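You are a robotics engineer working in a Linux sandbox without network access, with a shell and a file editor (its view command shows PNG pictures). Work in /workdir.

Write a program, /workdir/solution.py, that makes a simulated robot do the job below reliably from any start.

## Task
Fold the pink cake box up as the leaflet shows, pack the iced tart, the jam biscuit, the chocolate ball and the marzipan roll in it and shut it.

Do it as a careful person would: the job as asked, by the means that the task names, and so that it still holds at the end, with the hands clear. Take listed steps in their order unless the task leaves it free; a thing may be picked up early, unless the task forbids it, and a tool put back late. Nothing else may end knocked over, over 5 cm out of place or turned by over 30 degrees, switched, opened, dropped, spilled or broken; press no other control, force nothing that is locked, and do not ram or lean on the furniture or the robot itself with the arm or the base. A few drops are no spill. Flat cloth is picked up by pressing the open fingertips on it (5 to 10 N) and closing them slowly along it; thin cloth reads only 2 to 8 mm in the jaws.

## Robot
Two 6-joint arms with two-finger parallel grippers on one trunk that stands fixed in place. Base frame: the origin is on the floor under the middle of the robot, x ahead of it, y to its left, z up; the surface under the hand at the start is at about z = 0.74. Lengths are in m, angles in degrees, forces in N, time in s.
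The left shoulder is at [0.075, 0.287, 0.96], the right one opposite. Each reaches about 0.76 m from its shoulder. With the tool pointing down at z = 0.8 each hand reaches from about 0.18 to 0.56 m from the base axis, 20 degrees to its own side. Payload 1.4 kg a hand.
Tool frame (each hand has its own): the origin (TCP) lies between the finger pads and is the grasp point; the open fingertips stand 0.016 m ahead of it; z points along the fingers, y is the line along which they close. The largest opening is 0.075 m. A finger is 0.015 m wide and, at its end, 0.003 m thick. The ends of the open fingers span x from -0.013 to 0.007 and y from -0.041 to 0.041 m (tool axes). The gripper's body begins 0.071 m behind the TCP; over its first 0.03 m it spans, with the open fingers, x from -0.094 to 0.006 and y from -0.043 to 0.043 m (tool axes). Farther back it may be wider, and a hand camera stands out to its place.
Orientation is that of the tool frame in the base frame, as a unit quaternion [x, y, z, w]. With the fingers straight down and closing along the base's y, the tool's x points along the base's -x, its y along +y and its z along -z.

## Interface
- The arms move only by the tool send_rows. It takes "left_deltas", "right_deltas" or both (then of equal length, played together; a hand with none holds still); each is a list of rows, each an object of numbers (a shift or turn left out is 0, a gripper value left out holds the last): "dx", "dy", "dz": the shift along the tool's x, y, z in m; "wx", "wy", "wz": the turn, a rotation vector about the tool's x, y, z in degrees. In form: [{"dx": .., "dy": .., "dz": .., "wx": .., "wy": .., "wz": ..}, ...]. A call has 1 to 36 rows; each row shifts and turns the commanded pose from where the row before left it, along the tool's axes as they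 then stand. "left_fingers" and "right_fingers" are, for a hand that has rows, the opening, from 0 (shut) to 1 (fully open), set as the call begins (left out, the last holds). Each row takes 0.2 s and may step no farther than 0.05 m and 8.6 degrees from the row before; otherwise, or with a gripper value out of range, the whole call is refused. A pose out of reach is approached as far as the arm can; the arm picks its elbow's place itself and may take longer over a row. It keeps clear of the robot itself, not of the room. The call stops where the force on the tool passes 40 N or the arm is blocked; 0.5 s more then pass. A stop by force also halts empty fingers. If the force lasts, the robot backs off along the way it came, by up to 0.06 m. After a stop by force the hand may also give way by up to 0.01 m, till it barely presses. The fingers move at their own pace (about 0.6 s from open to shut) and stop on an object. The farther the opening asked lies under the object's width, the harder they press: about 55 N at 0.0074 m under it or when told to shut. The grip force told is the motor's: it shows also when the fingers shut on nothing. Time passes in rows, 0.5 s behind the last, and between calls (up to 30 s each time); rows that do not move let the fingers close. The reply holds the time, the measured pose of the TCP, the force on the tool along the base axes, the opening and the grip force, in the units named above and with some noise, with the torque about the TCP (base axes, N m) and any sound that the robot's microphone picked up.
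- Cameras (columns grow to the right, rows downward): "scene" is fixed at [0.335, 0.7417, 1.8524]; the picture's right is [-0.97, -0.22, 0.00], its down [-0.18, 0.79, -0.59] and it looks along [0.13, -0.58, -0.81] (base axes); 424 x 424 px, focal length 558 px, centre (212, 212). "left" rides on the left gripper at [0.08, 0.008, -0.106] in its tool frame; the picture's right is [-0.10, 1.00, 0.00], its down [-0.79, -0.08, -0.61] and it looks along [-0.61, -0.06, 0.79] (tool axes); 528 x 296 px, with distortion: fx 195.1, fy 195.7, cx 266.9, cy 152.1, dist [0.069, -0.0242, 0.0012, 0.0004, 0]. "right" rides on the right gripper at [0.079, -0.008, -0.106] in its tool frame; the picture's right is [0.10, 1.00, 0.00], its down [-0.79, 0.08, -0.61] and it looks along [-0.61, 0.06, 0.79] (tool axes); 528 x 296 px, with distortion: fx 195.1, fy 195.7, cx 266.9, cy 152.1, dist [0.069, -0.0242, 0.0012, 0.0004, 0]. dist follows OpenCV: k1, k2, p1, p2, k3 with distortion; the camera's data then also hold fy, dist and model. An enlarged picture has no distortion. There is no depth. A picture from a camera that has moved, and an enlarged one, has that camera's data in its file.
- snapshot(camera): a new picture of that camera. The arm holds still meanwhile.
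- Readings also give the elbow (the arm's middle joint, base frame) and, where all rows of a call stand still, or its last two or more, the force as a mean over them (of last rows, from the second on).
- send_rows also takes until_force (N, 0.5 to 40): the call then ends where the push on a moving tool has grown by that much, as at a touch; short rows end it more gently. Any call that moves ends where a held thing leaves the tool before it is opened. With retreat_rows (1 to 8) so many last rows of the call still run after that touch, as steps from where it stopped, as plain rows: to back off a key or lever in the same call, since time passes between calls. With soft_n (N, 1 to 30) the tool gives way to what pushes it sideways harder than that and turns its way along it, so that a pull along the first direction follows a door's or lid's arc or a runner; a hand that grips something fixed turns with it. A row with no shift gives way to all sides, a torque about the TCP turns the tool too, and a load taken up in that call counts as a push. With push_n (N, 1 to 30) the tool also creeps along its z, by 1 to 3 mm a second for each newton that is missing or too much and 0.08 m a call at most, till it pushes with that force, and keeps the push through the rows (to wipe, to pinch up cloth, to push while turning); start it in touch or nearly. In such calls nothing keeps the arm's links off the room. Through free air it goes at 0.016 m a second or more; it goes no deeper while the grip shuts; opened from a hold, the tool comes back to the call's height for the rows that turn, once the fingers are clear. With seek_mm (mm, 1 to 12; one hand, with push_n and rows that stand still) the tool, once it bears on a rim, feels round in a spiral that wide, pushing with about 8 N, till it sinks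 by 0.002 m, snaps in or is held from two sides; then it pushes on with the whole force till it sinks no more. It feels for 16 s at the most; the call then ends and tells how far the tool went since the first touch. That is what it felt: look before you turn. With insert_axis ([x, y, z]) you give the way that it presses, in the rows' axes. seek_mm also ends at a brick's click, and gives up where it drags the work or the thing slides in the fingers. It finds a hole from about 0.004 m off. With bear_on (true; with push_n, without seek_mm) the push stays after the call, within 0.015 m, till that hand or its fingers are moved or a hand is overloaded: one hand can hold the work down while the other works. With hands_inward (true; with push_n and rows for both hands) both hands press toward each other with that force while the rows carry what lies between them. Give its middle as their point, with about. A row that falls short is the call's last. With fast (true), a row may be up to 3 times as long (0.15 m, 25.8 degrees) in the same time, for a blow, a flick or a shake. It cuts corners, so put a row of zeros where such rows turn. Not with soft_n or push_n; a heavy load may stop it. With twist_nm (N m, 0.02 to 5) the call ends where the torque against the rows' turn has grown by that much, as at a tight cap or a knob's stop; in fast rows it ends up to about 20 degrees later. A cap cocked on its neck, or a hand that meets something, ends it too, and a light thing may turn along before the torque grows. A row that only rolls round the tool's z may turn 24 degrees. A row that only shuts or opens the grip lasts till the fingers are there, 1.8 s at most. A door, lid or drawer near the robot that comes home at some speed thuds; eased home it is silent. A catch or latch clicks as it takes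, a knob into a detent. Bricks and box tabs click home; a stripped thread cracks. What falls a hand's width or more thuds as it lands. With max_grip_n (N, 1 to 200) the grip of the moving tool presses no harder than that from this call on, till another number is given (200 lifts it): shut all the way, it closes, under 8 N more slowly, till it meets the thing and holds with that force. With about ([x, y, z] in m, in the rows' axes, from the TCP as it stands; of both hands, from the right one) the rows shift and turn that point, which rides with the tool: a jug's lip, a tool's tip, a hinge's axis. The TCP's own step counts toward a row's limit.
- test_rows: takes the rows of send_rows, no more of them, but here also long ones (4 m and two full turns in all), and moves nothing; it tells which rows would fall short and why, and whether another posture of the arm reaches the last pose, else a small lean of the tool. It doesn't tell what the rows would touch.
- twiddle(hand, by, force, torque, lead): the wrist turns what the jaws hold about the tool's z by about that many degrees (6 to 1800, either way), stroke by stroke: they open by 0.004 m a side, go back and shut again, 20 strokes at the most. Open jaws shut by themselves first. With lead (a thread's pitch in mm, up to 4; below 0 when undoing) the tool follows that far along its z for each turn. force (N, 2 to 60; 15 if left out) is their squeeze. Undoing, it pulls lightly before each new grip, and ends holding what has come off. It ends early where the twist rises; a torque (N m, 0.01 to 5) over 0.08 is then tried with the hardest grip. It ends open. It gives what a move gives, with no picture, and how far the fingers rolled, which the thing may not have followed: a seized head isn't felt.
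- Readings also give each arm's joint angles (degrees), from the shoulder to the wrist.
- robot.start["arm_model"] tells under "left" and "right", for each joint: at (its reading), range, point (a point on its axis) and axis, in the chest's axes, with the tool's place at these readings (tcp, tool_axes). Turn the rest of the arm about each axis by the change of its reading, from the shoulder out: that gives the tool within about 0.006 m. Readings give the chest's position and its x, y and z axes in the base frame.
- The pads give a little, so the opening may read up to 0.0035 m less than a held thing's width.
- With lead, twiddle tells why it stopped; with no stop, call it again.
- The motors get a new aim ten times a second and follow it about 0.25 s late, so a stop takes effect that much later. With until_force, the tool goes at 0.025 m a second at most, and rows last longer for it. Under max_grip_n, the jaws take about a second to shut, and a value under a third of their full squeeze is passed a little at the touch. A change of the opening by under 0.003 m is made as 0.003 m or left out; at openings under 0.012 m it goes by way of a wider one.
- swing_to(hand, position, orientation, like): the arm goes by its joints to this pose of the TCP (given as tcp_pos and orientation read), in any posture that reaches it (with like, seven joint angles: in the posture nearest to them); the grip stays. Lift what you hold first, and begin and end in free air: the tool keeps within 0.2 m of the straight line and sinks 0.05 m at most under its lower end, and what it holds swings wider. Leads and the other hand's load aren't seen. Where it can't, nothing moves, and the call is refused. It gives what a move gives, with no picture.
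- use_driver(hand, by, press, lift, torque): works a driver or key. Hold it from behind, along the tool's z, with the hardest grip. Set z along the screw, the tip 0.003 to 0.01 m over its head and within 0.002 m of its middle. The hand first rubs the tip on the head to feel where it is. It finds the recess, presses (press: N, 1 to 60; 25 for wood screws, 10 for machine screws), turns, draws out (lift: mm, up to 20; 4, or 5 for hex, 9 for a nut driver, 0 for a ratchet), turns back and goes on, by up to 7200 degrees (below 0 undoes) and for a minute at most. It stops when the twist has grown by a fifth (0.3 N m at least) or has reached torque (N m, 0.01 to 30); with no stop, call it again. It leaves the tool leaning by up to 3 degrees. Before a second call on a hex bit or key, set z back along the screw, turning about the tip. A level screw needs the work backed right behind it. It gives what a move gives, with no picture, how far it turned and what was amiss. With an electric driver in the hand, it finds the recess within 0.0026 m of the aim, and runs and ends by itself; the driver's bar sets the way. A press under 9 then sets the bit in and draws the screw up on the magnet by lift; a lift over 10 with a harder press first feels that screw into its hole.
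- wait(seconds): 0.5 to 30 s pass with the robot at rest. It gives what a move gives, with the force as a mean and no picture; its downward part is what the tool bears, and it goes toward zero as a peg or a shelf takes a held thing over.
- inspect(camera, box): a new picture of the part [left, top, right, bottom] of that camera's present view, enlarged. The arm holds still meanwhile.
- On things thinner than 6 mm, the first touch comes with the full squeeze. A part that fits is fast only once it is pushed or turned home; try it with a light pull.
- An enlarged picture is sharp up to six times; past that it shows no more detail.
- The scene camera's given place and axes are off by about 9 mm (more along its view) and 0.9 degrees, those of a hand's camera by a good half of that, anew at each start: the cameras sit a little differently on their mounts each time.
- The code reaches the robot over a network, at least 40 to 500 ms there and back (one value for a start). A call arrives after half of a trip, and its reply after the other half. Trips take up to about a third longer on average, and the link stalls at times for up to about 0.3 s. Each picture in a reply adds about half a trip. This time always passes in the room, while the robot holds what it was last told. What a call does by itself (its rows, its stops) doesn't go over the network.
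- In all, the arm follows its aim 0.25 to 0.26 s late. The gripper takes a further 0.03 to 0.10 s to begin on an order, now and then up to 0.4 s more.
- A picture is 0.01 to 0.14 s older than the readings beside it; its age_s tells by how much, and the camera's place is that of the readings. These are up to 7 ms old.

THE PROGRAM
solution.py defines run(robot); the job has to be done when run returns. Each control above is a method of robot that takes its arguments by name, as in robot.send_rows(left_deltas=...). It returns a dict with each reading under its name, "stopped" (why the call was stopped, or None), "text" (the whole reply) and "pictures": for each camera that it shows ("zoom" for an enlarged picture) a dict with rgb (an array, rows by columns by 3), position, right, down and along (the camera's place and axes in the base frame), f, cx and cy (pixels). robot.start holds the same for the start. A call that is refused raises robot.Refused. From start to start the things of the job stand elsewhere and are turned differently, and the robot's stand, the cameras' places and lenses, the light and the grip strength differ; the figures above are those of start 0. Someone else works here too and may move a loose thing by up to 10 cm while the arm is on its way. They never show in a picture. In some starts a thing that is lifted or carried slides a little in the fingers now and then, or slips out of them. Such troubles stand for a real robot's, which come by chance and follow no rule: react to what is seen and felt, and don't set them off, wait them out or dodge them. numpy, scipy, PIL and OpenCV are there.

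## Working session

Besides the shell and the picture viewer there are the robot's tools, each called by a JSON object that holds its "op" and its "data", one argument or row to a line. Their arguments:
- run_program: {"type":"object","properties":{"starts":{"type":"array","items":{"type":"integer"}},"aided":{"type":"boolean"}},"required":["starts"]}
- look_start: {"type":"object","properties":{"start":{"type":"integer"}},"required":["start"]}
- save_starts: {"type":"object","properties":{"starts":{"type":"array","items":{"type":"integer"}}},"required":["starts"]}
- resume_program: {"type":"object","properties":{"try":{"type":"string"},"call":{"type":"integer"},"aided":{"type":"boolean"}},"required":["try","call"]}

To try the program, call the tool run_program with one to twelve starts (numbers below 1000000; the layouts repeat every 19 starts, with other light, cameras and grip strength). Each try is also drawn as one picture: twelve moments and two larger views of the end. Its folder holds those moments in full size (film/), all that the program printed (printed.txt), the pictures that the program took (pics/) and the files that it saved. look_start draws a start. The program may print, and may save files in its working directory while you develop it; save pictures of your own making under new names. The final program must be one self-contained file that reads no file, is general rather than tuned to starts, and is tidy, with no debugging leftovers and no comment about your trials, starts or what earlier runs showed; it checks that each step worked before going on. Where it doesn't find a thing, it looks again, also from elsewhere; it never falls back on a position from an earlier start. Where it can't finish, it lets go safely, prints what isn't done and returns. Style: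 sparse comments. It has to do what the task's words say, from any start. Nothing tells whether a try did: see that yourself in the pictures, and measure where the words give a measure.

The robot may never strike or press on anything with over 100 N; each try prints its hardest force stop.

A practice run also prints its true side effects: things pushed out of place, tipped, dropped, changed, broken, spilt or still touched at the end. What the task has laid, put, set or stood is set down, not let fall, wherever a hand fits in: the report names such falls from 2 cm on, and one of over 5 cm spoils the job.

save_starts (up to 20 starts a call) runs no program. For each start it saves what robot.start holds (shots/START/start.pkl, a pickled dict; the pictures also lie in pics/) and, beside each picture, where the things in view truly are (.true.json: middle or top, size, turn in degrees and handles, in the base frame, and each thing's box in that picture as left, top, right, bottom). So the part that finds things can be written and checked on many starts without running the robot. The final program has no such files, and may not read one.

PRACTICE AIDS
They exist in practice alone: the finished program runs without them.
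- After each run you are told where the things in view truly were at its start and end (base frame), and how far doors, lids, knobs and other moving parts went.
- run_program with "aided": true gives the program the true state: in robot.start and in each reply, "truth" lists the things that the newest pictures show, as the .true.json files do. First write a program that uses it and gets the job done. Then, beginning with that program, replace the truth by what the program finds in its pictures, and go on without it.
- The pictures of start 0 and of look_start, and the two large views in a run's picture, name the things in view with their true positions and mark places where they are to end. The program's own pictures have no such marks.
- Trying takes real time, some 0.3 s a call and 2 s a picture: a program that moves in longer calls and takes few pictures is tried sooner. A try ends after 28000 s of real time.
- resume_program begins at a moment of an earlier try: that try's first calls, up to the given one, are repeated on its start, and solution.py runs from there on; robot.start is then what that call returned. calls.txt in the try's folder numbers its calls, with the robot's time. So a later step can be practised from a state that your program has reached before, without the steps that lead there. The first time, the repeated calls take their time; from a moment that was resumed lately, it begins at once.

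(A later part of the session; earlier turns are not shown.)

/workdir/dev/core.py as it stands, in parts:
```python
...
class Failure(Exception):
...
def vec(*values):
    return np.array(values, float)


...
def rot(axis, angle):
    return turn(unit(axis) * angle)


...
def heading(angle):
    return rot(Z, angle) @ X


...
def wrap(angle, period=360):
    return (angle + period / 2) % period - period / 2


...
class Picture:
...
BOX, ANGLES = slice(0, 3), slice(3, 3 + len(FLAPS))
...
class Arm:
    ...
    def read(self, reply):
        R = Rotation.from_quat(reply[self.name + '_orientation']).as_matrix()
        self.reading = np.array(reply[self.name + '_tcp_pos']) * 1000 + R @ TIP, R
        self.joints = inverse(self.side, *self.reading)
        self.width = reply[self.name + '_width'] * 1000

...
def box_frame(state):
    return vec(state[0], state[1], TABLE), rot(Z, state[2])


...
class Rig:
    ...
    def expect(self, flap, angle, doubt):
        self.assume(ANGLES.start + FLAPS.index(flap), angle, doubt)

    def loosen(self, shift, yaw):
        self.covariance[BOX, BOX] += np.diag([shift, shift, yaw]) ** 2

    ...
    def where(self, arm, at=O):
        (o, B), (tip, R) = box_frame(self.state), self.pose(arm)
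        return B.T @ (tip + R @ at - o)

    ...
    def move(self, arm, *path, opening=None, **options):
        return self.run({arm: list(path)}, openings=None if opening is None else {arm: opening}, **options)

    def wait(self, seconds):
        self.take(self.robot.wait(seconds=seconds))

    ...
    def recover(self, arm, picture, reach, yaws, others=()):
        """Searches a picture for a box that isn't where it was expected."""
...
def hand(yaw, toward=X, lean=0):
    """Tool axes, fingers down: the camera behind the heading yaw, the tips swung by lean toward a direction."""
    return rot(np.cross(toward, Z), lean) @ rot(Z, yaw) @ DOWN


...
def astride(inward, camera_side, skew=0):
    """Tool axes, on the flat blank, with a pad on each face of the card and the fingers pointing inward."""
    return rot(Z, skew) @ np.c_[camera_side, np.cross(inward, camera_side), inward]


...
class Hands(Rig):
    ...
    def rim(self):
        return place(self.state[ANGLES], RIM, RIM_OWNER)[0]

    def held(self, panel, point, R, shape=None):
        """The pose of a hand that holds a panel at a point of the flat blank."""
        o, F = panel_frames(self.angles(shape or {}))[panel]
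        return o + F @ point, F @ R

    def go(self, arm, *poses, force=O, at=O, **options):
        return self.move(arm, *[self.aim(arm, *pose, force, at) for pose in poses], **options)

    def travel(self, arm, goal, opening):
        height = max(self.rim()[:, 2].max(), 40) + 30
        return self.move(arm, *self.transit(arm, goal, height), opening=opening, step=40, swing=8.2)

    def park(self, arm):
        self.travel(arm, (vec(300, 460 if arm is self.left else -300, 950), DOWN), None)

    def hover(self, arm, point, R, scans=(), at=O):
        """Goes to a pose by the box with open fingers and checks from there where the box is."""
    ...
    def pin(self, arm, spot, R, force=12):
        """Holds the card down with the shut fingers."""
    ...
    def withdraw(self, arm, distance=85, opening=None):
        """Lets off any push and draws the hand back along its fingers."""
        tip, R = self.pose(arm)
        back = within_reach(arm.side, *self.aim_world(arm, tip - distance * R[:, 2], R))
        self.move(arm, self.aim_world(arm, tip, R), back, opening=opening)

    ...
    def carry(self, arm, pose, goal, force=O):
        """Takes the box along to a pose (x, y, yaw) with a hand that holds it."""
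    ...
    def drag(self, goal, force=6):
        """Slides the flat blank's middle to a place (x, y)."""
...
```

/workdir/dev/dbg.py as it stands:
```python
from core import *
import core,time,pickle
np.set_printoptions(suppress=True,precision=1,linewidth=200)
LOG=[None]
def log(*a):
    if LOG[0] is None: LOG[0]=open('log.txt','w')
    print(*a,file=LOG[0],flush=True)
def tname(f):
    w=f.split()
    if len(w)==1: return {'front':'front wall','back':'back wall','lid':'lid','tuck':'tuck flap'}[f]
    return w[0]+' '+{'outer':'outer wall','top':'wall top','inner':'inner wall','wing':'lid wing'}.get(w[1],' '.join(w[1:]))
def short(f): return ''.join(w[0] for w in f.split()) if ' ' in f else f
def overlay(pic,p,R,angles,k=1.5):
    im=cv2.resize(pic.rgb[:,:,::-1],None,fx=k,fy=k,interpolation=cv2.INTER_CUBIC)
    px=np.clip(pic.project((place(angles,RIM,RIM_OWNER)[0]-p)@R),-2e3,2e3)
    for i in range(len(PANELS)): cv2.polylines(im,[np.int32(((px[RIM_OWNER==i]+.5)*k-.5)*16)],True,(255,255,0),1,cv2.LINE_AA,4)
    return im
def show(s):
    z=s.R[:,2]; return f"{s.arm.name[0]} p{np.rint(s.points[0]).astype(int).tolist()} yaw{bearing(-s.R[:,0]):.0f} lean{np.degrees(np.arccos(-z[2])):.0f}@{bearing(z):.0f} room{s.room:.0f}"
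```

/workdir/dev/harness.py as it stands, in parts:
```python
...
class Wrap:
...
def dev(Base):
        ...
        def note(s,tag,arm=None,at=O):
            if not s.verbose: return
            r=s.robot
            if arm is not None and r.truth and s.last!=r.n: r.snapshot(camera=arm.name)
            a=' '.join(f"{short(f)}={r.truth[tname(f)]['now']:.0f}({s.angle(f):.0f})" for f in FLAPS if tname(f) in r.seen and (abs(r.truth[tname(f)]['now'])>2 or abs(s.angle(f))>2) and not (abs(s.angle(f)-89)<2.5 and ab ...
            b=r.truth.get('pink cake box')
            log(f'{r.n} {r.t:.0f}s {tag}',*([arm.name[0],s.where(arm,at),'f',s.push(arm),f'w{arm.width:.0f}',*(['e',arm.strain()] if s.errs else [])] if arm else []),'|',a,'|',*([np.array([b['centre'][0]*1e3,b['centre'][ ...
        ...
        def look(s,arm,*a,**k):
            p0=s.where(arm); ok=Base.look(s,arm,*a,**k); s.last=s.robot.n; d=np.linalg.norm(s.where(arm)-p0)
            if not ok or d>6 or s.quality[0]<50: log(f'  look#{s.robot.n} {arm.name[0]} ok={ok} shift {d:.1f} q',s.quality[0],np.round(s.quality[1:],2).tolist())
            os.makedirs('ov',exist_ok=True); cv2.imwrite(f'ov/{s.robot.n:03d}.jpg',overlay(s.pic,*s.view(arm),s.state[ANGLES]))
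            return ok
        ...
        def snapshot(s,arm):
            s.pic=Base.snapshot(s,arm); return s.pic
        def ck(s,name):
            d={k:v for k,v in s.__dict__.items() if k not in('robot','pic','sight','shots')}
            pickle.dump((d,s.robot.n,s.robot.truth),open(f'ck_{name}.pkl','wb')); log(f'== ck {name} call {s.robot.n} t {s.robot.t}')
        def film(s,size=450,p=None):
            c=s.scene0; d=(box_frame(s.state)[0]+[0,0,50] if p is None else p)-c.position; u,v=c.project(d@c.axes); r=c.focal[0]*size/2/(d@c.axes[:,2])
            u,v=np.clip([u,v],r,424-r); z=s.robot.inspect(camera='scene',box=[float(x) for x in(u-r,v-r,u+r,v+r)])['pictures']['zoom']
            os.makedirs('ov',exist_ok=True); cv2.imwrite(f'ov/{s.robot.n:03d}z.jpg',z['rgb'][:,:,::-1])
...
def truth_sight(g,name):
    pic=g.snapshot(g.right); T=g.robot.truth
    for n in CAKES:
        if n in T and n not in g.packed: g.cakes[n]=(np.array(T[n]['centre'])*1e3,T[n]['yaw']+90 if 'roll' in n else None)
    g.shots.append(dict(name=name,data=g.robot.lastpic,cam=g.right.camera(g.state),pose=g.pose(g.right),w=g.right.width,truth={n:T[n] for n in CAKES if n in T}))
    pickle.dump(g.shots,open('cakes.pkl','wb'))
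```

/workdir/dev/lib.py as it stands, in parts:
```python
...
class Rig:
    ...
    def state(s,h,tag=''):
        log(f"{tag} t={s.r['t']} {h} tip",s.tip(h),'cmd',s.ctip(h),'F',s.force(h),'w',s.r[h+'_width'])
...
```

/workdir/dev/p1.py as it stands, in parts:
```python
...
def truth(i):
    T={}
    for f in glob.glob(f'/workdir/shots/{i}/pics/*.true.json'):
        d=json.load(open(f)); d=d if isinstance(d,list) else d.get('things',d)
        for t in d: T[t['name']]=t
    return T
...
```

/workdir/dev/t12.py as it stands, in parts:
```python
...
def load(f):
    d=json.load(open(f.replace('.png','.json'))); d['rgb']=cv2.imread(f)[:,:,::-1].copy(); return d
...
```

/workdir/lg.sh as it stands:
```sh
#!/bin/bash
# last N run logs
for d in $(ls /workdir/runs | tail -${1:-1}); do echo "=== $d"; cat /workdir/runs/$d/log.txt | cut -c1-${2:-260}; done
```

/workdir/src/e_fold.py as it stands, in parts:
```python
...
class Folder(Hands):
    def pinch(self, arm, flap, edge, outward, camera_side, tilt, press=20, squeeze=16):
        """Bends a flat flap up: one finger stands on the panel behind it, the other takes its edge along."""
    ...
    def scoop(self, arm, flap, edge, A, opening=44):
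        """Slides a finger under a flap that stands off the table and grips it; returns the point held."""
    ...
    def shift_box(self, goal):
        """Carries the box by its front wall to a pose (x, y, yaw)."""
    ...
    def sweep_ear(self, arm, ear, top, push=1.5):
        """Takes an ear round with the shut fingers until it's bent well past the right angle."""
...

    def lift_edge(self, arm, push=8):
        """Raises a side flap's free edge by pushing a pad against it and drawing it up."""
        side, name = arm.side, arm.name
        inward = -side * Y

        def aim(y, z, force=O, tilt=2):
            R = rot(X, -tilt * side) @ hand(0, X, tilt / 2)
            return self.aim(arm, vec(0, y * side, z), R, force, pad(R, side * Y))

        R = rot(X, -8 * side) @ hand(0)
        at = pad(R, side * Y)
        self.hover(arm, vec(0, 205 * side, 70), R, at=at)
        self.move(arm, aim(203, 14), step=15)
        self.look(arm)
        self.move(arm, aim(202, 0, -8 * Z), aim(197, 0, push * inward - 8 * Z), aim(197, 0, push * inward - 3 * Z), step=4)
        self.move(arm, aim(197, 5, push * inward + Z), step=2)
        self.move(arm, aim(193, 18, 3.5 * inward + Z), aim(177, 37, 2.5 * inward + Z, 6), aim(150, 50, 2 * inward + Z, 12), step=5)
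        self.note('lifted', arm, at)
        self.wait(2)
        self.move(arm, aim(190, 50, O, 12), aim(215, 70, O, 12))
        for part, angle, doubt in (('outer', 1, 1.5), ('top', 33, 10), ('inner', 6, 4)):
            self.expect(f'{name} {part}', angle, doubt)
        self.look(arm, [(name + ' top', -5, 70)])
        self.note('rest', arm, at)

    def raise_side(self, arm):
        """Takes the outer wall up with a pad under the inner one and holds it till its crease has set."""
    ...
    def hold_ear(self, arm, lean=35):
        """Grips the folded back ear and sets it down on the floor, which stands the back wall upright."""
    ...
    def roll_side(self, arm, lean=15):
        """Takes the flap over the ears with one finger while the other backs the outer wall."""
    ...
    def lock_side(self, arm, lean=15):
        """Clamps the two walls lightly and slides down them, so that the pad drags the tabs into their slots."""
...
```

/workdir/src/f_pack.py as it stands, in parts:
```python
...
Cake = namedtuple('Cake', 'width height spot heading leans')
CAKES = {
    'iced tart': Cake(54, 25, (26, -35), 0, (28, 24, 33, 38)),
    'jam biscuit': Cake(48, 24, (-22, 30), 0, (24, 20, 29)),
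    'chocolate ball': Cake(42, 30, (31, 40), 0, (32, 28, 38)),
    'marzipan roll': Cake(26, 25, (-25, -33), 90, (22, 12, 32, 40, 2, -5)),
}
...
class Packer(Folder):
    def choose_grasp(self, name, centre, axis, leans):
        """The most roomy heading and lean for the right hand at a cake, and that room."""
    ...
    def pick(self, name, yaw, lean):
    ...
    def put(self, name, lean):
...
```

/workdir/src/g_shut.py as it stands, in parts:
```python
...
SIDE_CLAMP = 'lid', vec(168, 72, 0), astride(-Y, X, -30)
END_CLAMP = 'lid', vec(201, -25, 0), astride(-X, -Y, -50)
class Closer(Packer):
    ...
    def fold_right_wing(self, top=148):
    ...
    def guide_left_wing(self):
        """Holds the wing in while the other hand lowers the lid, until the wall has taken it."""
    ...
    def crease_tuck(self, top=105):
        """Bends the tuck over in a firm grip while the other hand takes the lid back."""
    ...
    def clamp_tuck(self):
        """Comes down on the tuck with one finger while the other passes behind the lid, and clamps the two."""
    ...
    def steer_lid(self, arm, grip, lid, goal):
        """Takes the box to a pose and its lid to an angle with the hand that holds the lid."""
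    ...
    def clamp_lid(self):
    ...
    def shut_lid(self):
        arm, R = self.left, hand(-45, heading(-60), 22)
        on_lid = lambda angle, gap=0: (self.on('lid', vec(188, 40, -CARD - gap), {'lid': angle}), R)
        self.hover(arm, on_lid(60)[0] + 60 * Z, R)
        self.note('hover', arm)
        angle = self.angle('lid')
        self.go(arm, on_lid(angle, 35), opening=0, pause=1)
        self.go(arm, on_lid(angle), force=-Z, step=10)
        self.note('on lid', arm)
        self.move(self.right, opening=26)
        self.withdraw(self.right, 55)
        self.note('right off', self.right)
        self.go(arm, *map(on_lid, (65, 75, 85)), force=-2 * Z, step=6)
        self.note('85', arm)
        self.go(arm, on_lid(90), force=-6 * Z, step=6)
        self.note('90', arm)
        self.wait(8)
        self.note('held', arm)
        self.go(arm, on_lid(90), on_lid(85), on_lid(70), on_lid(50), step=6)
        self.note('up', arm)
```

```bash
cd /workdir; cat > dev/c1.py <<'EOF'
from dbg import *
S=pickle.load(open('/workdir/runs/049_start0/cakes.pkl','rb'))
print(len(S),[s['name'][:4] for s in S])
ims=[np.asarray(s['data']['rgb'])[:,:,::-1] for s in S]
sel=[0,1,2,3,5,6,9,10,13]
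im=np.vstack([np.hstack([ims[sel[3*r+c]] for c in range(3)]) for r in range(3)])
cv2.imwrite('/workdir/m.png',im)
print(S[0]['truth'])
EOF
cd dev; python3 c1.py
```

```text
16 ['iced', 'iced', 'iced', 'iced', 'jam ', 'jam ', 'jam ', 'jam ', 'choc', 'choc', 'choc', 'choc', 'marz', 'marz', 'marz', 'marz']
{'iced tart': {'name': 'iced tart', 'centre': [0.486, -0.153, 0.756], 'size': [0.054, 0.054, 0.025], 'yaw': -41.0, 'tilt': 0, 'foot_top_z': [0.744, 0.769]}, 'jam biscuit': {'name': 'jam biscuit', 'centre': [0.558, -0.216, 0.756], 'size': [0.048, 0.048, 0.024], 'yaw': -41.0, 'tilt': 0, 'foot_top_z': [0.744, 0.768]}, 'chocolate ball': {'name': 'chocolate ball', 'centre': [0.407, -0.244, 0.759], 'size': [0.042, 0.041, 0.03], 'yaw': -41.0, 'tilt': 0, 'foot_top_z': [0.744, 0.774]}, 'marzipan roll': {'name': 'marzipan roll', 'centre': [0.48, -0.307, 0.756], 'size': [0.026, 0.066, 0.025], 'yaw': -35.0, 'tilt': 0, 'foot_top_z': [0.744, 0.769]}}
```

View /workdir/m.png

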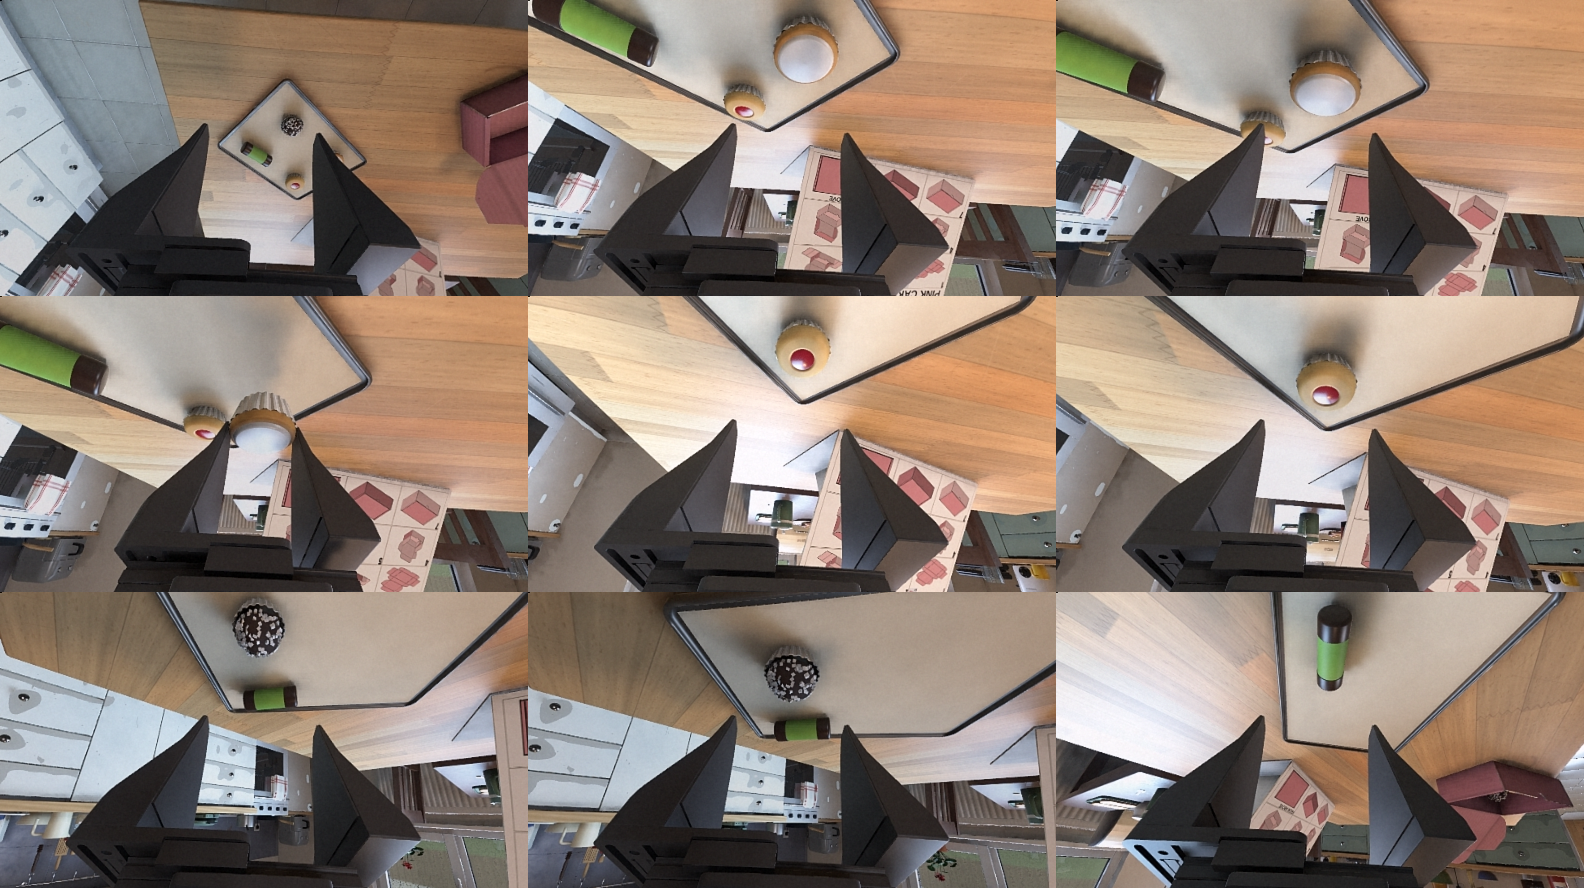

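```bash
cd /workdir; python3 - <<'EOF'
import re
p='src/e_fold.py'; s=open(p).read()
s=s.replace('''    def lift_edge(self, arm, push=8):''','''    def fold_back(self):
        """Takes the lid round by its wing, and the back wall with it, while the other hand holds the floor down."""
        arm, A = self.left, astride(-Y, -X, -20)
        for k in range(4):
            self.pinch(arm, 'left wing', vec(180, 125.5, 0), Y, -X, 30)
            if self.angle('left wing') > 12:
                break
        self.pin(self.right, vec(-10, -40, 0), hand(0, X, 30), 20)
        point = self.scoop(arm, 'left wing', vec(166, 125.5, 0), A)
        at = lambda back, lid: self.held('left wing', point, A, {'back': back, 'lid': lid, 'left wing': 65})
        lid = lambda back: np.interp(back, [0, 25, 50, 90, 120, 144], [0, -30, -55, -70, -76, -80])
        self.move(arm, *[self.aim(arm, *at(b, lid(b)), (5 + (b > 75)) * rot(Y, -b) @ Z) for b in np.linspace(0, 144, 16)], step=8)
        self.note('over', arm)
        self.wait(12)
        self.note('held', arm)
        self.go(arm, *[at(90 + 54 * s, -42 - 38 * s) for s in (0.75, 0.5, 0.25, 0)], step=10)
        tip, R = at(90, -42)
        self.move(arm, opening=50)
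        self.go(arm, (tip - 40 * R[:, 2], R))
        self.move(arm, opening=75)
        for flap, angle, doubt in (('back', 82, 8), ('lid', -45, 12), ('left wing', 28, 10),
                                   ('left back ear', -5, 8), ('right back ear', -5, 8)):
            self.expect(flap, angle, doubt)
        self.loosen(5, 3)
        self.look(arm)
        self.note('back done', arm)
        self.withdraw(self.right)
        self.park(self.right)

    def fold_ears(self):
        left, right = self.arms
        self.shift_box(vec(355, 230, 2))
        self.park(left)
        self.pin(right, vec(10, -50, 0), hand(-30, heading(30), 30))
        for ear in ('left front ear', 'left back ear'):
            self.sweep_ear(left, ear, 150)
        self.withdraw(right)
        self.park(right)
        self.pin(left, vec(0, 50, 0), hand(-75, heading(-90), 35))
        for ear in ('right front ear', 'right back ear'):
            self.sweep_ear(right, ear, 150)

    def fold_right_side(self):
        left, right = self.arms
        self.lift_edge(right)
        self.raise_side(right)
        self.withdraw(left)
        self.hold_ear(left)
        self.loosen(5, 3)
        self.hover(right, vec(-5, -150, 105), hand(0, X, 15))
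        self.roll_side(right)
        if not self.lock_side(right):
            raise Failure('the right tabs do not click')
        self.withdraw(left, opening=34)
        self.loosen(3, 2)

    def fold_left_side(self):
        left, right = self.arms
        self.lift_edge(left)
        self.raise_side(left)
        self.roll_side(left)
        if not self.lock_side(left):
            raise Failure('the left tabs do not click')
        self.leave_wall(left)
        for flap, angle, doubt in (('left wing', 15, 12), ('right wing', 0, 8), ('lid', -41, 8), ('tuck', 0, 4)):
            self.expect(flap, angle, doubt)
        self.loosen(3, 2)
        self.hover(left, vec(20, 110, 170), hand(0, X, 30))
        self.leave_wall(right)
        self.park(right)

    def leave_wall(self, arm):
        self.go(arm, (self.where(arm), hand(0, X, 15)))
        self.move(arm, opening=30)
        self.withdraw(arm)
        self.move(arm, opening=75)

    def lift_edge(self, arm, push=8):''')
open(p,'w').write(s)
open('src/h_job.py','w').write('''

# ---------------------------------------------------------------- the job

class Job(Closer):
    def find_blank(self):
        scene = Picture(self.robot.start['pictures']['scene'])
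        self.park(self.right)
        self.travel(self.left, (vec(330, 190, 960), hand(0, X, -15)), 75)
        self.state[BOX] = 400, 190, 0
        if not self.recover(self.left, self.snapshot(self.left), 192, np.arange(-180, 180, 8), [scene]):
            raise Failure('the box is not to be found')
        self.far = max(640, (self.rim() @ box_frame(self.state)[1].T)[:, 0].max() + self.state[0])
        self.note('found', self.left)
        if self.state[0] < 365:
            self.drag(vec(378, self.state[1]))

    def set_box(self):
        arm, grip = self.left, (vec(-12, 88, 28), hand(0, X, 15))
        self.hover(arm, grip[0] + 60 * Z, grip[1])
        self.go(arm, grip, opening=40, step=15)
        self.move(arm, opening=0)
        self.carry(arm, (grip[0] + Z, grip[1]), vec(335, 140, 38))
        self.move(arm, opening=40)
        self.withdraw(arm)
        self.move(arm, opening=75)
        self.look(arm)
        self.note('set', arm)
        self.park(arm)

    def pack(self):
        self.cakes, self.packed = {}, []
        for name in CAKES:
            self.sight(name)
            room, yaw, lean = self.choose_grasp(name, *self.cakes[name], CAKES[name].leans)
            self.note(f'{name} room {room:.0f} yaw {yaw:.0f} lean {lean}')
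            self.pick(name, yaw, lean)
            self.put(name, lean)
            self.packed.append(name)
            del self.cakes[name]
        self.park(self.right)

    def crease_lid(self):
        self.clamp_lid()
        self.steer_lid(self.left, SIDE_CLAMP, -5, vec(338, 142, 12))
        self.crease_tuck()
        self.fold_right_wing()

    def hand_over_lid(self):
        self.steer_lid(self.left, SIDE_CLAMP, 15, self.state[BOX].copy())
        self.clamp_tuck()
        self.move(self.left, opening=40)
        self.withdraw(self.left, 90)
        self.steer_lid(self.right, END_CLAMP, -3, self.state[BOX].copy())

    def close_lid(self):
        self.guide_left_wing()
        self.shut_lid()
        self.withdraw(self.left)
        self.hover(self.left, vec(-60, 60, 170), hand(0))
        self.note('end', self.left)
        for arm in self.arms:
            self.park(arm)

    STEPS = ('find_blank', 'fold_front', 'fold_back', 'fold_ears', 'fold_right_side', 'fold_left_side', 'set_box', 'pack',
             'crease_lid', 'hand_over_lid', 'close_lid')
''')
s=open('src/f_pack.py').read()
s=s.replace("Cake(48, 24, (-22, 30)","Cake(48, 24, (-19, 30)")
open('src/f_pack.py','w').write(s)
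s=open('src/g_shut.py').read()
s=s.replace("""        self.note('up', arm)
""","""        self.note('up', arm)
        for flap, angle in (('lid', 91), ('tuck', 95), ('left wing', 89), ('right wing', 89)):
            self.expect(flap, angle, 2)
""")
open('src/g_shut.py','w').write(s)
s=open('dev/harness.py').read()
s+='''
def drive(robot,ck=None,until=None,truth_cakes=True,cls=None):
    g=dev(cls or Job)(robot,ck); g.shots=[]
    if truth_cakes: g.sight=lambda n:truth_sight(g,n)
    first=0 if ck is None else Job.STEPS.index(os.path.basename(ck)[3:-4])+1
    for step in Job.STEPS[first:]:
        try: getattr(g,step)()
        except Exception:
            log(traceback.format_exc()[-500:]); print('FAILED in',step); g.film(); return g
        if step=='pack' and g.robot.truth:
            T=g.robot.truth; b=T['pink cake box']; B=rot(Z,b['yaw']+90)
            log('  ',*[f"{n[:5]} {(np.array(T[n]['centre'])-b['centre'])*1e3@B} t{T[n]['tilt']}" for n in g.packed])
        g.ck(step)
        if step==until: break
    return g
'''
open('dev/harness.py','w').write(s)
EOF
cat dev/build.py; python3 dev/build.py
cat > solution.py <<'EOF'
import sys; sys.path.insert(0,'/workdir/dev')
from harness import *
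@guard
def run(robot):
    drive(robot)
EOF
cd dev; python3 - <<'EOF'
from p1 import *
for i in range(19):
    t=truth(i)['pink cake box']; print(i,np.rint(np.array(t['centre'][:2])*1e3),wrap(t['yaw']+90),end=' ; ')
EOF
```

```text
import glob
open('/workdir/dev/core.py','w').write(''.join(open(f).read() for f in sorted(glob.glob('/workdir/src/*.py'))))
0 [407. 150.] 6.0 ; 1 [386. 184.] 34.0 ; 2 [370. 208.] -24.0 ; 3 [323. 160.] 32.0 ; 4 [306. 146.] 35.0 ; 5 [488. 182.] 28.0 ; 6 [306. 212.] 19.0 ; 7 [316. 155.] -21.0 ; 8 [335. 270.] 6.0 ; 9 [344. 248.] 10.0 ; 10 [304. 107.] -3.0 ; 11 [336. 183.] -32.0 ; 12 [324. 172.] -30.0 ; 13 [364. 221.] -51.0 ; 14 [372. 250.] 0.0 ; 15 [350. 167.] -20.0 ; 16 [458. 169.] 2.0 ; 17 [336. 229.] -4.0 ; 18 [466. 186.] -5.0 ; 
```

{"op": "run_program", "data": {
  "starts": [0,4,5],
  "aided": true
}}

```text
start 0: the program ran to its end; ended at 197 s after 97 calls; force stops 0; side effects: cakebox is still touched; picture: runs/058_start0/film.png
truly, at the start (base frame, m): pink cake box middle [0.407, 0.15, 0.741], turned -84.0 degrees; iced tart middle [0.486, -0.153, 0.756], turned -41.0 degrees; pink cake box inside top [0.411, 0.15, 0.742], turned -84.0 degrees; jam biscuit middle [0.558, -0.216, 0.756], turned -41.0 degrees; chocolate ball middle [0.407, -0.244, 0.759], turned -41.0 degrees; marzipan roll middle [0.48, -0.307, 0.756], turned -35.0 degrees; cake sheet middle [0.483, -0.23, 0.744], turned -41.0 degrees; pink cake box front wall middle [0.323, 0.141, 0.741], turned to 0.0 degrees (shut 90.0, open 0.0); pink cake box right front ear middle [0.337, 0.028, 0.741], turned to -0.0 degrees (shut 90.0, open 0.0); pink cake box left front ear middle [0.312, 0.254, 0.741], turned to -0.0 degrees (shut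 90.0, open 0.0); pink cake box right inner wall middle [0.426, -0.022, 0.741], turned to 0.0 degrees (shut 90.0, open 0.0); pink cake box right outer wall middle [0.42, 0.034, 0.741], turned to -0.0 degrees (shut 90.0, open 0.0); pink cake box right wall top middle [0.423, 0.005, 0.741], turned to 0.0 degrees (shut 90.0, open 0.0); pink cake box left outer wall middle [0.394, 0.266, 0.741], turned to -0.0 degrees (shut 90.0, open 0.0); pink cake box left wall top middle [0.391, 0.294, 0.741], turned to 0.0 degrees (shut 90.0, open 0.0); pink cake box back wall middle [0.491, 0.159, 0.741], turned to -0.0 degrees (shut 90.0, open 0.0)
truly, at the end (base frame, m): pink cake box middle [0.371, 0.222, 0.741], turned -95.0 degrees; iced tart middle [0.486, -0.153, 0.756], turned -41.0 degrees; pink cake box inside top [0.375, 0.222, 0.742], turned -95.0 degrees; jam biscuit middle [0.558, -0.216, 0.756], turned -41.0 degrees; chocolate ball middle [0.407, -0.244, 0.759], turned -41.0 degrees; marzipan roll middle [0.48, -0.307, 0.756], turned -35.0 degrees; pink cake box right outer wall middle [0.361, 0.106, 0.741], turned to 0.5 degrees (shut 90.0, open 0.0); pink cake box left back ear middle [0.448, 0.33, 0.764], turned to -1.0 degrees (shut 90.0, open 0.0); pink cake box left inner wall middle [0.386, 0.395, 0.742], turned to 0.9 degrees (shut 90.0, open 0.0); pink cake box right back ear middle [0.429, 0.103, 0.764], turned to -1.0 degrees (shut 90.0, open 0.0); pink cake box back wall middle [0.439, 0.217, 0.765], turned to 69.1 degrees (shut 90.0, open 0.0); pink cake box right front ear middle [0.301, 0.114, 0.765], turned to -1.2 degrees (shut 90.0, open 0.0); pink cake box right wall top middle [0.359, 0.078, 0.741], turned to -0.0 degrees (shut 90.0, open 0.0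); pink cake box left wall top middle [0.383, 0.367, 0.741], turned to 0.9 degrees (shut 90.0, open 0.0); pink cake box front wall middle [0.311, 0.227, 0.767], turned to 86.4 degrees (shut 90.0, open 0.0); pink cake box left outer wall middle [0.381, 0.339, 0.741], turned to -0.0 degrees (shut 90.0, open 0.0)
truly, parts that move: pink cake box front wall turns from 90 (shut) to 0 (open) degrees: 0 at the start, 0 to 146 on the way, 86.4 at the end; pink cake box right front ear turns from 90 (shut) to 0 (open) degrees: -0 at the start, -10.8 to -0 on the way, -1.2 at the end; pink cake box left front ear turns from 90 (shut) to 0 (open) degrees: -0 at the start, -10.8 to 3.7 on the way, 3.7 at the end; pink cake box right inner wall turns from 90 (shut) to 0 (open) degrees: 0 at the start, 0 to 0 on the way, -0 at the end; pink cake box right outer wall turns from 90 (shut) to 0 (open) degrees: -0 at the start, -0 to 1 on the way, 0.5 at the end; pink cake box right wall top turns from 90 (shut) to 0 (open) degrees: 0 at the start, 0 to 0 on the way, -0 at the end; pink cake box left outer wall turns from 90 (shut) to 0 (open) degrees: -0 at the start, -0 to 0.5 on the way, -0 at the end; pink cake box left wall top turns from 90 (shut) to 0 (open) degrees: 0 at the start, -0.1 to 1.3 on the way, 0.9 at the end
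FAILED in fold_ears

start 4: the program ran to its end; ended at 143 s after 85 calls; force stops 0; side effects: none; picture: runs/058_start4/film.png
truly, at the start (base frame, m): pink cake box middle [0.306, 0.146, 0.741], turned -55.0 degrees; iced tart middle [0.321, -0.196, 0.756], turned -14.0 degrees; pink cake box inside top [0.309, 0.148, 0.742], turned -55.0 degrees; jam biscuit middle [0.414, -0.219, 0.756], turned -14.0 degrees; chocolate ball middle [0.292, -0.313, 0.759], turned -14.0 degrees; marzipan roll middle [0.386, -0.336, 0.756], turned -8.0 degrees; pink cake box front wall middle [0.237, 0.098, 0.741], turned to 0.0 degrees (shut 90.0, open 0.0); pink cake box right front ear middle [0.302, 0.005, 0.741], turned to -0.0 degrees (shut 90.0, open 0.0); pink cake box right outer wall middle [0.372, 0.049, 0.741], turned to -0.0 degrees (shut 90.0, open 0.0); pink cake box right wall top middle [0.388, 0.026, 0.741], turned to 0.0 degrees (shut 90.0, open 0.0); pink cake box right inner wall middle [0.404, 0.003, 0.741], turned to 0.0 degrees (shut 90.0, open 0.0); cake sheet middle [0.353, -0.266, 0.744], turned -14.0 degrees; pink cake box left front ear middle [0.173, 0.192, 0.741], turned to -0.0 degrees (shut 90.0, open 0.0); pink cake box back wall middle [0.376, 0.194, 0.741], turned to -0.0 degrees (shut 90.0, open 0.0); pink cake box right back ear middle [0.439, 0.099, 0.741], turned to 0.0 degrees (shut 90.0, open 0.0); pink cake box left outer wall middle [0.239, 0.242, 0.741], turned to -0.0 degrees (shut 90.0, open 0.0)
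truly, at the end (base frame, m): pink cake box middle [0.365, 0.14, 0.741], turned -53.0 degrees; iced tart middle [0.321, -0.196, 0.756], turned -14.0 degrees; pink cake box inside top [0.368, 0.142, 0.742], turned -53.0 degrees; jam biscuit middle [0.414, -0.219, 0.756], turned -14.0 degrees; chocolate ball middle [0.292, -0.313, 0.759], turned -14.0 degrees; marzipan roll middle [0.386, -0.336, 0.756], turned -8.0 degrees; pink cake box front wall middle [0.299, 0.089, 0.747], turned to 14.0 degrees (shut 90.0, open 0.0); pink cake box left front ear middle [0.231, 0.181, 0.747], turned to 0.0 degrees (shut 90.0, open 0.0); pink cake box back wall middle [0.418, 0.18, 0.766], turned to 73.3 degrees (shut 90.0, open 0.0); pink cake box left outer wall middle [0.295, 0.233, 0.741], turned to 0.0 degrees (shut 90.0, open 0.0); pink cake box right front ear middle [0.368, -0.001, 0.747], turned to -0.0 degrees (shut 90.0, open 0.0); pink cake box left wall top middle [0.278, 0.256, 0.741], turned to 0.0 degrees (shut 90.0, open 0.0); pink cake box right outer wall middle [0.436, 0.046, 0.741], turned to 0.1 degrees (shut 90.0, open 0.0); pink cake box left back ear middle [0.349, 0.271, 0.764], turned to -1.2 degrees (shut 90.0, open 0.0); pink cake box left inner wall middle [0.261, 0.278, 0.741], turned to 0.0 degrees (shut 90.0, open 0.0); pink cake box lid middle [0.464, 0.215, 0.817], turned to -46.0 degrees (shut 90.0, open 0.0)
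truly, parts that move: pink cake box front wall turns from 90 (shut) to 0 (open) degrees: 0 at the start, 0 to 14.1 on the way, 14 at the end; pink cake box right front ear turns from 90 (shut) to 0 (open) degrees: -0 at the start, -0 to -0 on the way, -0 at the end; pink cake box right outer wall turns from 90 (shut) to 0 (open) degrees: -0 at the start, -0 to 0.2 on the way, 0.1 at the end; pink cake box right wall top turns from 90 (shut) to 0 (open) degrees: 0 at the start, 0 to 0 on the way, 0 at the end; pink cake box right inner wall turns from 90 (shut) to 0 (open) degrees: 0 at the start, 0 to 0 on the way, 0 at the end; pink cake box left front ear turns from 90 (shut) to 0 (open) degrees: -0 at the start, -0 to -0 on the way, 0 at the end; pink cake box back wall turns from 90 (shut) to 0 (open) degrees: -0 at the start, -0.1 to 139.7 on the way, 73.3 at the end; pink cake box right back ear turns from 90 (shut) to 0 (open) degrees: 0 at the start, -4.3 to 0.2 on the way, -1.2 at the end
FAILED in fold_ears

start 5: the program ran to its end; ended at 95 s after 44 calls; force stops 1, the hardest at 40 N; side effects: none; picture: runs/058_start5/film.png
truly, at the start (base frame, m): pink cake box middle [0.488, 0.182, 0.741], turned -62.0 degrees; iced tart middle [0.53, -0.366, 0.756], turned 103.0 degrees; pink cake box inside top [0.492, 0.184, 0.742], turned -62.0 degrees; jam biscuit middle [0.509, -0.273, 0.756], turned 103.0 degrees; chocolate ball middle [0.647, -0.34, 0.759], turned 103.0 degrees; marzipan roll middle [0.626, -0.246, 0.756], turned 109.0 degrees; pink cake box front wall middle [0.414, 0.142, 0.741], turned to 0.0 degrees (shut 90.0, open 0.0); pink cake box right front ear middle [0.47, 0.042, 0.741], turned to -0.0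 degrees (shut 90.0, open 0.0); pink cake box left front ear middle [0.361, 0.243, 0.741], turned to -0.0 degrees (shut 90.0, open 0.0); pink cake box right outer wall middle [0.544, 0.079, 0.741], turned to -0.0 degrees (shut 90.0, open 0.0); cake sheet middle [0.578, -0.306, 0.744], turned 103.0 degrees; pink cake box right wall top middle [0.557, 0.054, 0.741], turned to 0.0 degrees (shut 90.0, open 0.0); pink cake box left outer wall middle [0.433, 0.285, 0.741], turned to -0.0 degrees (shut 90.0, open 0.0); pink cake box right inner wall middle [0.571, 0.029, 0.741], turned to 0.0 degrees (shut 90.0, open 0.0); pink cake box left wall top middle [0.419, 0.31, 0.741], turned to 0.0 degrees (shut 90.0, open 0.0); pink cake box left inner wall middle [0.406, 0.334, 0.741], turned to 0.0 degrees (shut 90.0, open 0.0)
truly, at the end (base frame, m): pink cake box middle [0.508, 0.212, 0.741], turned -68.0 degrees; iced tart middle [0.53, -0.366, 0.756], turned 103.0 degrees; pink cake box inside top [0.512, 0.213, 0.742], turned -68.0 degrees; jam biscuit middle [0.509, -0.273, 0.756], turned 103.0 degrees; chocolate ball middle [0.647, -0.34, 0.759], turned 103.0 degrees; marzipan roll middle [0.626, -0.246, 0.756], turned 109.0 degrees; pink cake box left front ear middle [0.389, 0.286, 0.748], turned to 0.0 degrees (shut 90.0, open 0.0); pink cake box left inner wall middle [0.442, 0.372, 0.741], turned to -0.0 degrees (shut 90.0, open 0.0); pink cake box left wall top middle [0.453, 0.346, 0.741], turned to -0.0 degrees (shut 90.0, open 0.0); pink cake box left outer wall middle [0.464, 0.32, 0.741], turned to 0.0 degrees (shut 90.0, open 0.0); pink cake box left back ear middle [0.541, 0.349, 0.741], turned to 0.0 degrees (shut 90.0, open 0.0); pink cake box front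 wall middle [0.432, 0.18, 0.748], turned to 16.6 degrees (shut 90.0, open 0.0); pink cake box back wall middle [0.587, 0.244, 0.741], turned to -0.0 degrees (shut 90.0, open 0.0); pink cake box left lid wing middle [0.627, 0.371, 0.741], turned to 0.1 degrees (shut 90.0, open 0.0); pink cake box right front ear middle [0.476, 0.075, 0.748], turned to 0.0 degrees (shut 90.0, open 0.0); pink cake box lid middle [0.664, 0.276, 0.741], turned to 0.0 degrees (shut 90.0, open 0.0)
truly, parts that move: pink cake box front wall turns from 90 (shut) to 0 (open) degrees: 0 at the start, 0 to 42.4 on the way, 16.6 at the end; pink cake box right front ear turns from 90 (shut) to 0 (open) degrees: -0 at the start, -0 to -0 on the way, 0 at the end; pink cake box left front ear turns from 90 (shut) to 0 (open) degrees: -0 at the start, -0 to -0 on the way, 0 at the end; pink cake box right outer wall turns from 90 (shut) to 0 (open) degrees: -0 at the start, -0 to 0.1 on the way, 0 at the end; pink cake box right wall top turns from 90 (shut) to 0 (open) degrees: 0 at the start, 0 to 0 on the way, -0 at the end; pink cake box left outer wall turns from 90 (shut) to 0 (open) degrees: -0 at the start, -0 to 0.1 on the way, 0 at the end; pink cake box right inner wall turns from 90 (shut) to 0 (open) degrees: 0 at the start, 0 to 0 on the way, -0 at the end; pink cake box left wall top turns from 90 (shut) to 0 (open) degrees: 0 at the start, 0 to 0 on the way, -0 at the end
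FAILED in fold_back
```

```bash
cd /workdir; ./lg.sh 3 200
```

```text
=== 058_start0
4 3s found l [-56.4  40.7 214.5] f [-0.  0.  0.] w75 |  | [407 150   6]  [404 146   5]
== ck find_blank call 4 t 2.8
12 24s tilted l [-38.6  28.6  -2.9] f [ -2.   -0.2 -18.9] w56 | front=16(0) | [407 149   6]  [401 145   5]
15 27s rest l [-41.7  28.7  42.2] f [ 0.  0. -0.] w75 | front=16(18) | [407 150   6]  [400 145   6]
20 34s under l [-114.2   32.     2.3] f [ 23.6   1.6 -20.4] w44 | front=16(15) | [407 150   6]  [399 145   6]
22 36s gripped 16 1.00 l [-74.1  27.3  35.4] f [ 1.1 -0.5 -3.5] w1 | front=43(50) | [423 150   6] tilt1 [399 145   6]
  look#30 l ok=True shift 8.6 q 139 [0.0, 0.01]
30 63s front done l [-54.7  29.1 131.4] f [0. 0. 0.] w74 | front=86(86) | [407 167  77]  [402 162  77]
== ck fold_front call 30 t 63.1
38 79s tilted l [182.9  55.   -2. ] f [  0.7   2.3 -18.5] w54 | lw=18(8) | [406 167  77]  [398 163  77]
41 82s rest l [181.2  58.4  42.7] f [ 0.  0. -0.] w75 | lw=18(24) | [406 167  77]  [395 163  76]
  look#43 r ok=True shift 11.3 q 336 [0.0, 0.01]
52 100s under l [164.1 102.    1.9] f [ 0.3 -0.5 -0.3] w44 | front=86(85) lw=28(22) | [406 167  77]  [401 173  78]
54 102s gripped 21 1.00 l [159.8  91.5  19.1] f [1.9 4.8 3.6] w1 | front=86(85) back=6(0) lid=-4(0) lw=48(50) | [406 167  77]  [401 173  78]
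56 110s over l [13.4 93.8 83.4] f [-1.7 -1.6 -7.4] w1 | front=86(85) back=140(0) lid=-75(0) lbe=-4(-0) lw=62(50) rbe=-4(-0) | [401 162  81]  [401 173  78]
58 123s held l [13.1 93.8 83.3] f [-1.7 -1.5 -7.3] w1 | front=86(85) back=140(0) lid=-75(0) lbe=-5(-0) lw=62(50) rbe=-5(-0) | [401 162  81]  [401 173  78]
  look#63 l ok=True shift 13.0 q 140 [0.0, 0.0]
63 129s back done l [ 68.1  98.5 141.2] f [0. 0. 0.] w74 | front=86(85) back=75(76) lid=-36(-37) lbe=-1(2) lw=35(36) | [401 162  81]  [398 168  82]
== ck fold_back call 65 t 136.2
86 175s behind l [-77.2 129.1  22.6] f [0.1 0.  0.5] w0 | front=86(87) back=70(71) rbe=-1(-2) | [361 225   1]  [356 230   3]
88 179s swept l [-42.6  56.5  25.4] f [ 0.5 -1.1 -1.2] w0 | front=111(87) back=70(71) rbe=-1(-2) | [369 222  -3]  [356 230   3]
90 186s held l [-42.9  56.5  25.3] f [ 0.5 -1.1 -1.1] w0 | front=111(87) back=70(71) rbe=-1(-2) | [369 222  -3]  [356 230   3]
  look#94 l ok=True shift 19.7 q 39 [0.67, 0.21]
94 191s rest l [-36.5 105.5  89.9] f [-0. -0.  0.] w74 | front=86(86) back=69(71) lfe=4(52) rbe=-1(-2) | [371 222  -5]  [364 229  -3]
  look#96 l ok=False shift 0.3 q 40 [0.98, 0.15]
workdir/dev/harness.py", line 90, in drive
    try: getattr(g,step)()
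         ~~~~~~~~~~~~~~~^^
  File "/workdir/dev/core.py", line 898, in fold_ears
    self.sweep_ear(left, ear, 150)
    ~~~~~~~~~~~~~~^^^^^^^^^^^^^^^^
  File "/workdir/dev/core.py", line 827, in sweep_ear
    self.hover(arm, tip - 55 * R[:, 2], R)
    ~~~~~~~~~~^^^^^^^^^^^^^^^^^^^^^^^^^^^^
  File "/workdir/dev/core.py", line 710, in hover
    raise Failure('the box is lost from sight')
core.Failure: the box is lost from sight

=== 058_start4
4 3s found l [ 63.5  15.3 210.9] f [-0.  0.  0.] w75 |  | [306 146  35]  [302 141  39]
== ck find_blank call 12 t 18.8
  look#14 l ok=True shift 24.4 q 123 [0.0, 0.0]
22 34s tilted l [-37.   29.2  -3.4] f [ -3.1  -2.3 -17.1] w53 | front=14(2) | [366 137  37]  [350 143  37]
25 36s rest l [-37.4  29.5  42.1] f [-0. -0. -0.] w75 | front=14(16) | [367 137  37]  [347 141  38]
  # 28 ["left hand out of reach, approached as far as the arm can: row 3 (row 3: the arm would meet the robot's body; short by 0.012 m and 0.0 degrees)"]
  # 29 ["left hand out of reach, approached as far as the arm can: row 1 (row 1: the arm would meet the robot's body; short by 0.004 m and 0.0 degrees)"]
30 41s under l [-118.1   29.7   23.9] f [ 0.1 -0.  -0.3] w44 | front=14(14) | [367 137  37]  [350 139  37]
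  # 31 ["left hand out of reach, approached as far as the arm can: row 1 (row 1: the arm would meet the robot's body; short by 0.011 m and 0.0 degrees)"]
32 42s gripped 15 0.00 l [-101.    30.3   36.9] f [ 0.2  0.  -0.5] w0 | front=14(50) | [367 137  37]  [350 139  37]
  # 33 ["left hand out of reach, approached as far as the arm can: row 3 (row 3: the arm would meet the robot's body; short by 0.005 m and 4.0 degrees)"]
  look#40 l ok=True shift 68.3 q 17 [0.11, 0.18]
40 66s front done l [ -5.1 -19.3 121.2] f [0. 0. 0.] w75 | front=14(25) | [367 137  37]  [353 142  37]
== ck fold_front call 40 t 65.9
48 80s tilted l [183.1  52.8  -4.5] f [  0.4   1.4 -18. ] w59 | lw=11(6) | [366 139  38]  [350 143  37]
51 83s rest l [180.5  56.3  41.2] f [-0. -0. -0.] w75 | lw=11(20) | [366 139  38]  [348 144  38]
  look#53 r ok=True shift 18.6 q 200 [0.0, 0.01]
64 101s under l [166.2 111.    1.7] f [-0.2 -3.8 -2.6] w44 | front=14(17) lw=19(17) | [366 139  37]  [348 144  37]
66 102s gripped 16 1.10 l [162.3  96.9  21.1] f [0.1 1.1 0.8] w1 | front=14(17) back=4(-0) lid=-4(-0) lw=50(50) | [366 139  38]  [348 144  37]
  # 68 ["left hand out of reach, approached as far as the arm can: row 2 (row 2: the arm would meet the robot's body; short by 0.005 m and 3.0 degrees)"]
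69 111s over l [16.8 94.2 90.3] f [ 1.8 -2.6 -4.1] w1 | front=14(17) back=139(-0) lid=-79(-0) lbe=-2(-0) lw=64(50) rbe=-2(-0) | [360 139  41]  [348 144  37]
71 123s held l [16.4 94.  89.6] f [ 1.  -1.5 -2.4] w1 | front=14(17) back=140(-0) lid=-80(-0) lbe=-4(-0) lw=64(50) rbe=-4(-0) | [360 138  41]  [348 144  37]
  # 73 ["left hand out of reach, approached as far as the arm can: row 1 (row 1: the arm can't take that pose from this posture; short by 0.0 m and 7.0 degrees)"]
76 130s back done l [ 48.3 124.7 130.1] f [-2.1  3.9  7.3] w75 | front=14(17) back=73(73) lw=36(35) | [365 140  37]  [350 143  37]
== ck fold_back call 78 t 136.0
e
    try: getattr(g,step)()
         ~~~~~~~~~~~~~~~^^
  File "/workdir/dev/core.py", line 894, in fold_ears
    self.shift_box(vec(355, 230, 2))
    ~~~~~~~~~~~~~~^^^^^^^^^^^^^^^^^^
  File "/workdir/dev/core.py", line 806, in shift_box
    self.hover(arm, grip[0] + 50 * Z, grip[1])
    ~~~~~~~~~~^^^^^^^^^^^^^^^^^^^^^^^^^^^^^^^^
  File "/workdir/dev/core.py", line 713, in hover
    raise Failure(f'the {arm.name} hand does not get to the box')
core.Failure: the left hand does not get to the box

=== 058_start5
4 3s found l [-121.1   66.7  211.7] f [-0.  0.  0.] w75 |  | [488 182  28]  [504 186  30]
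== ck find_blank call 4 t 3.3
12 26s tilted l [-38.9  28.4   4.6] f [ -4.8   0.5 -21.2] w53 | front=1(17) | [487 181  28]  [501 189  32]
15 30s rest l [-45.5  34.8  37.9] f [-0. -0. -0.] w75 | front=1(9) | [487 181  28]  [498 187  33]
23 47s tilted l [-52.5  32.3   1.9] f [ -3.4   0.1 -19.6] w56 | front=38(4) | [485 180  29]  [499 187  31]
  look#26 l ok=True shift 7.1 q 80 [0.0, 0.02]
26 51s rest l [-45.2  31.1  39.8] f [-0. -0.  0.] w75 | front=15(18) | [486 181  28]  [496 185  32]
  # 30 ['stopped in row 9 (left hand): the force on the tool passed its limit at 40 N (the readings are from after the stop); the commanded pose is now the measured one']
31 59s under l [-110.2   29.3    1.8] f [-0.2 -0.  -0.6] w44 | front=15(16) | [486 181  28]  [497 182  30]
33 61s gripped 17 0.80 l [-77.7  28.3  34.6] f [ 1.3 -0.3 -3.2] w1 | front=42(50) | [497 187  29]  [497 182  30]
  # 34 ['stopped in row 6 (left hand): the held thing left the tool; the commanded pose is now the measured one']
  look#41 l ok=False shift 0.5 q 30 [0.09, 0.32]
41 88s front done l [-58.3  28.8 115. ] f [-0.  0.  0.] w75 | front=17(95) | [508 212  22]  [400 170  76]
== ck fold_front call 41 t 88.3
  look#43 l ok=False shift 0.5 q 9 [0.09, 0.03]
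)
         ~~~~~~~~~~~~~~~^^
  File "/workdir/dev/core.py", line 867, in fold_back
    self.pinch(arm, 'left wing', vec(180, 125.5, 0), Y, -X, 30)
    ~~~~~~~~~~^^^^^^^^^^^^^^^^^^^^^^^^^^^^^^^^^^^^^^^^^^^^^^^^^
  File "/workdir/dev/core.py", line 764, in pinch
    self.hover(arm, *middle(55), [(flap, 0, 50)])
    ~~~~~~~~~~^^^^^^^^^^^^^^^^^^^^^^^^^^^^^^^^^^^
  File "/workdir/dev/core.py", line 710, in hover
    raise Failure('the box is lost from sight')
core.Failure: the box is lost from sight
```

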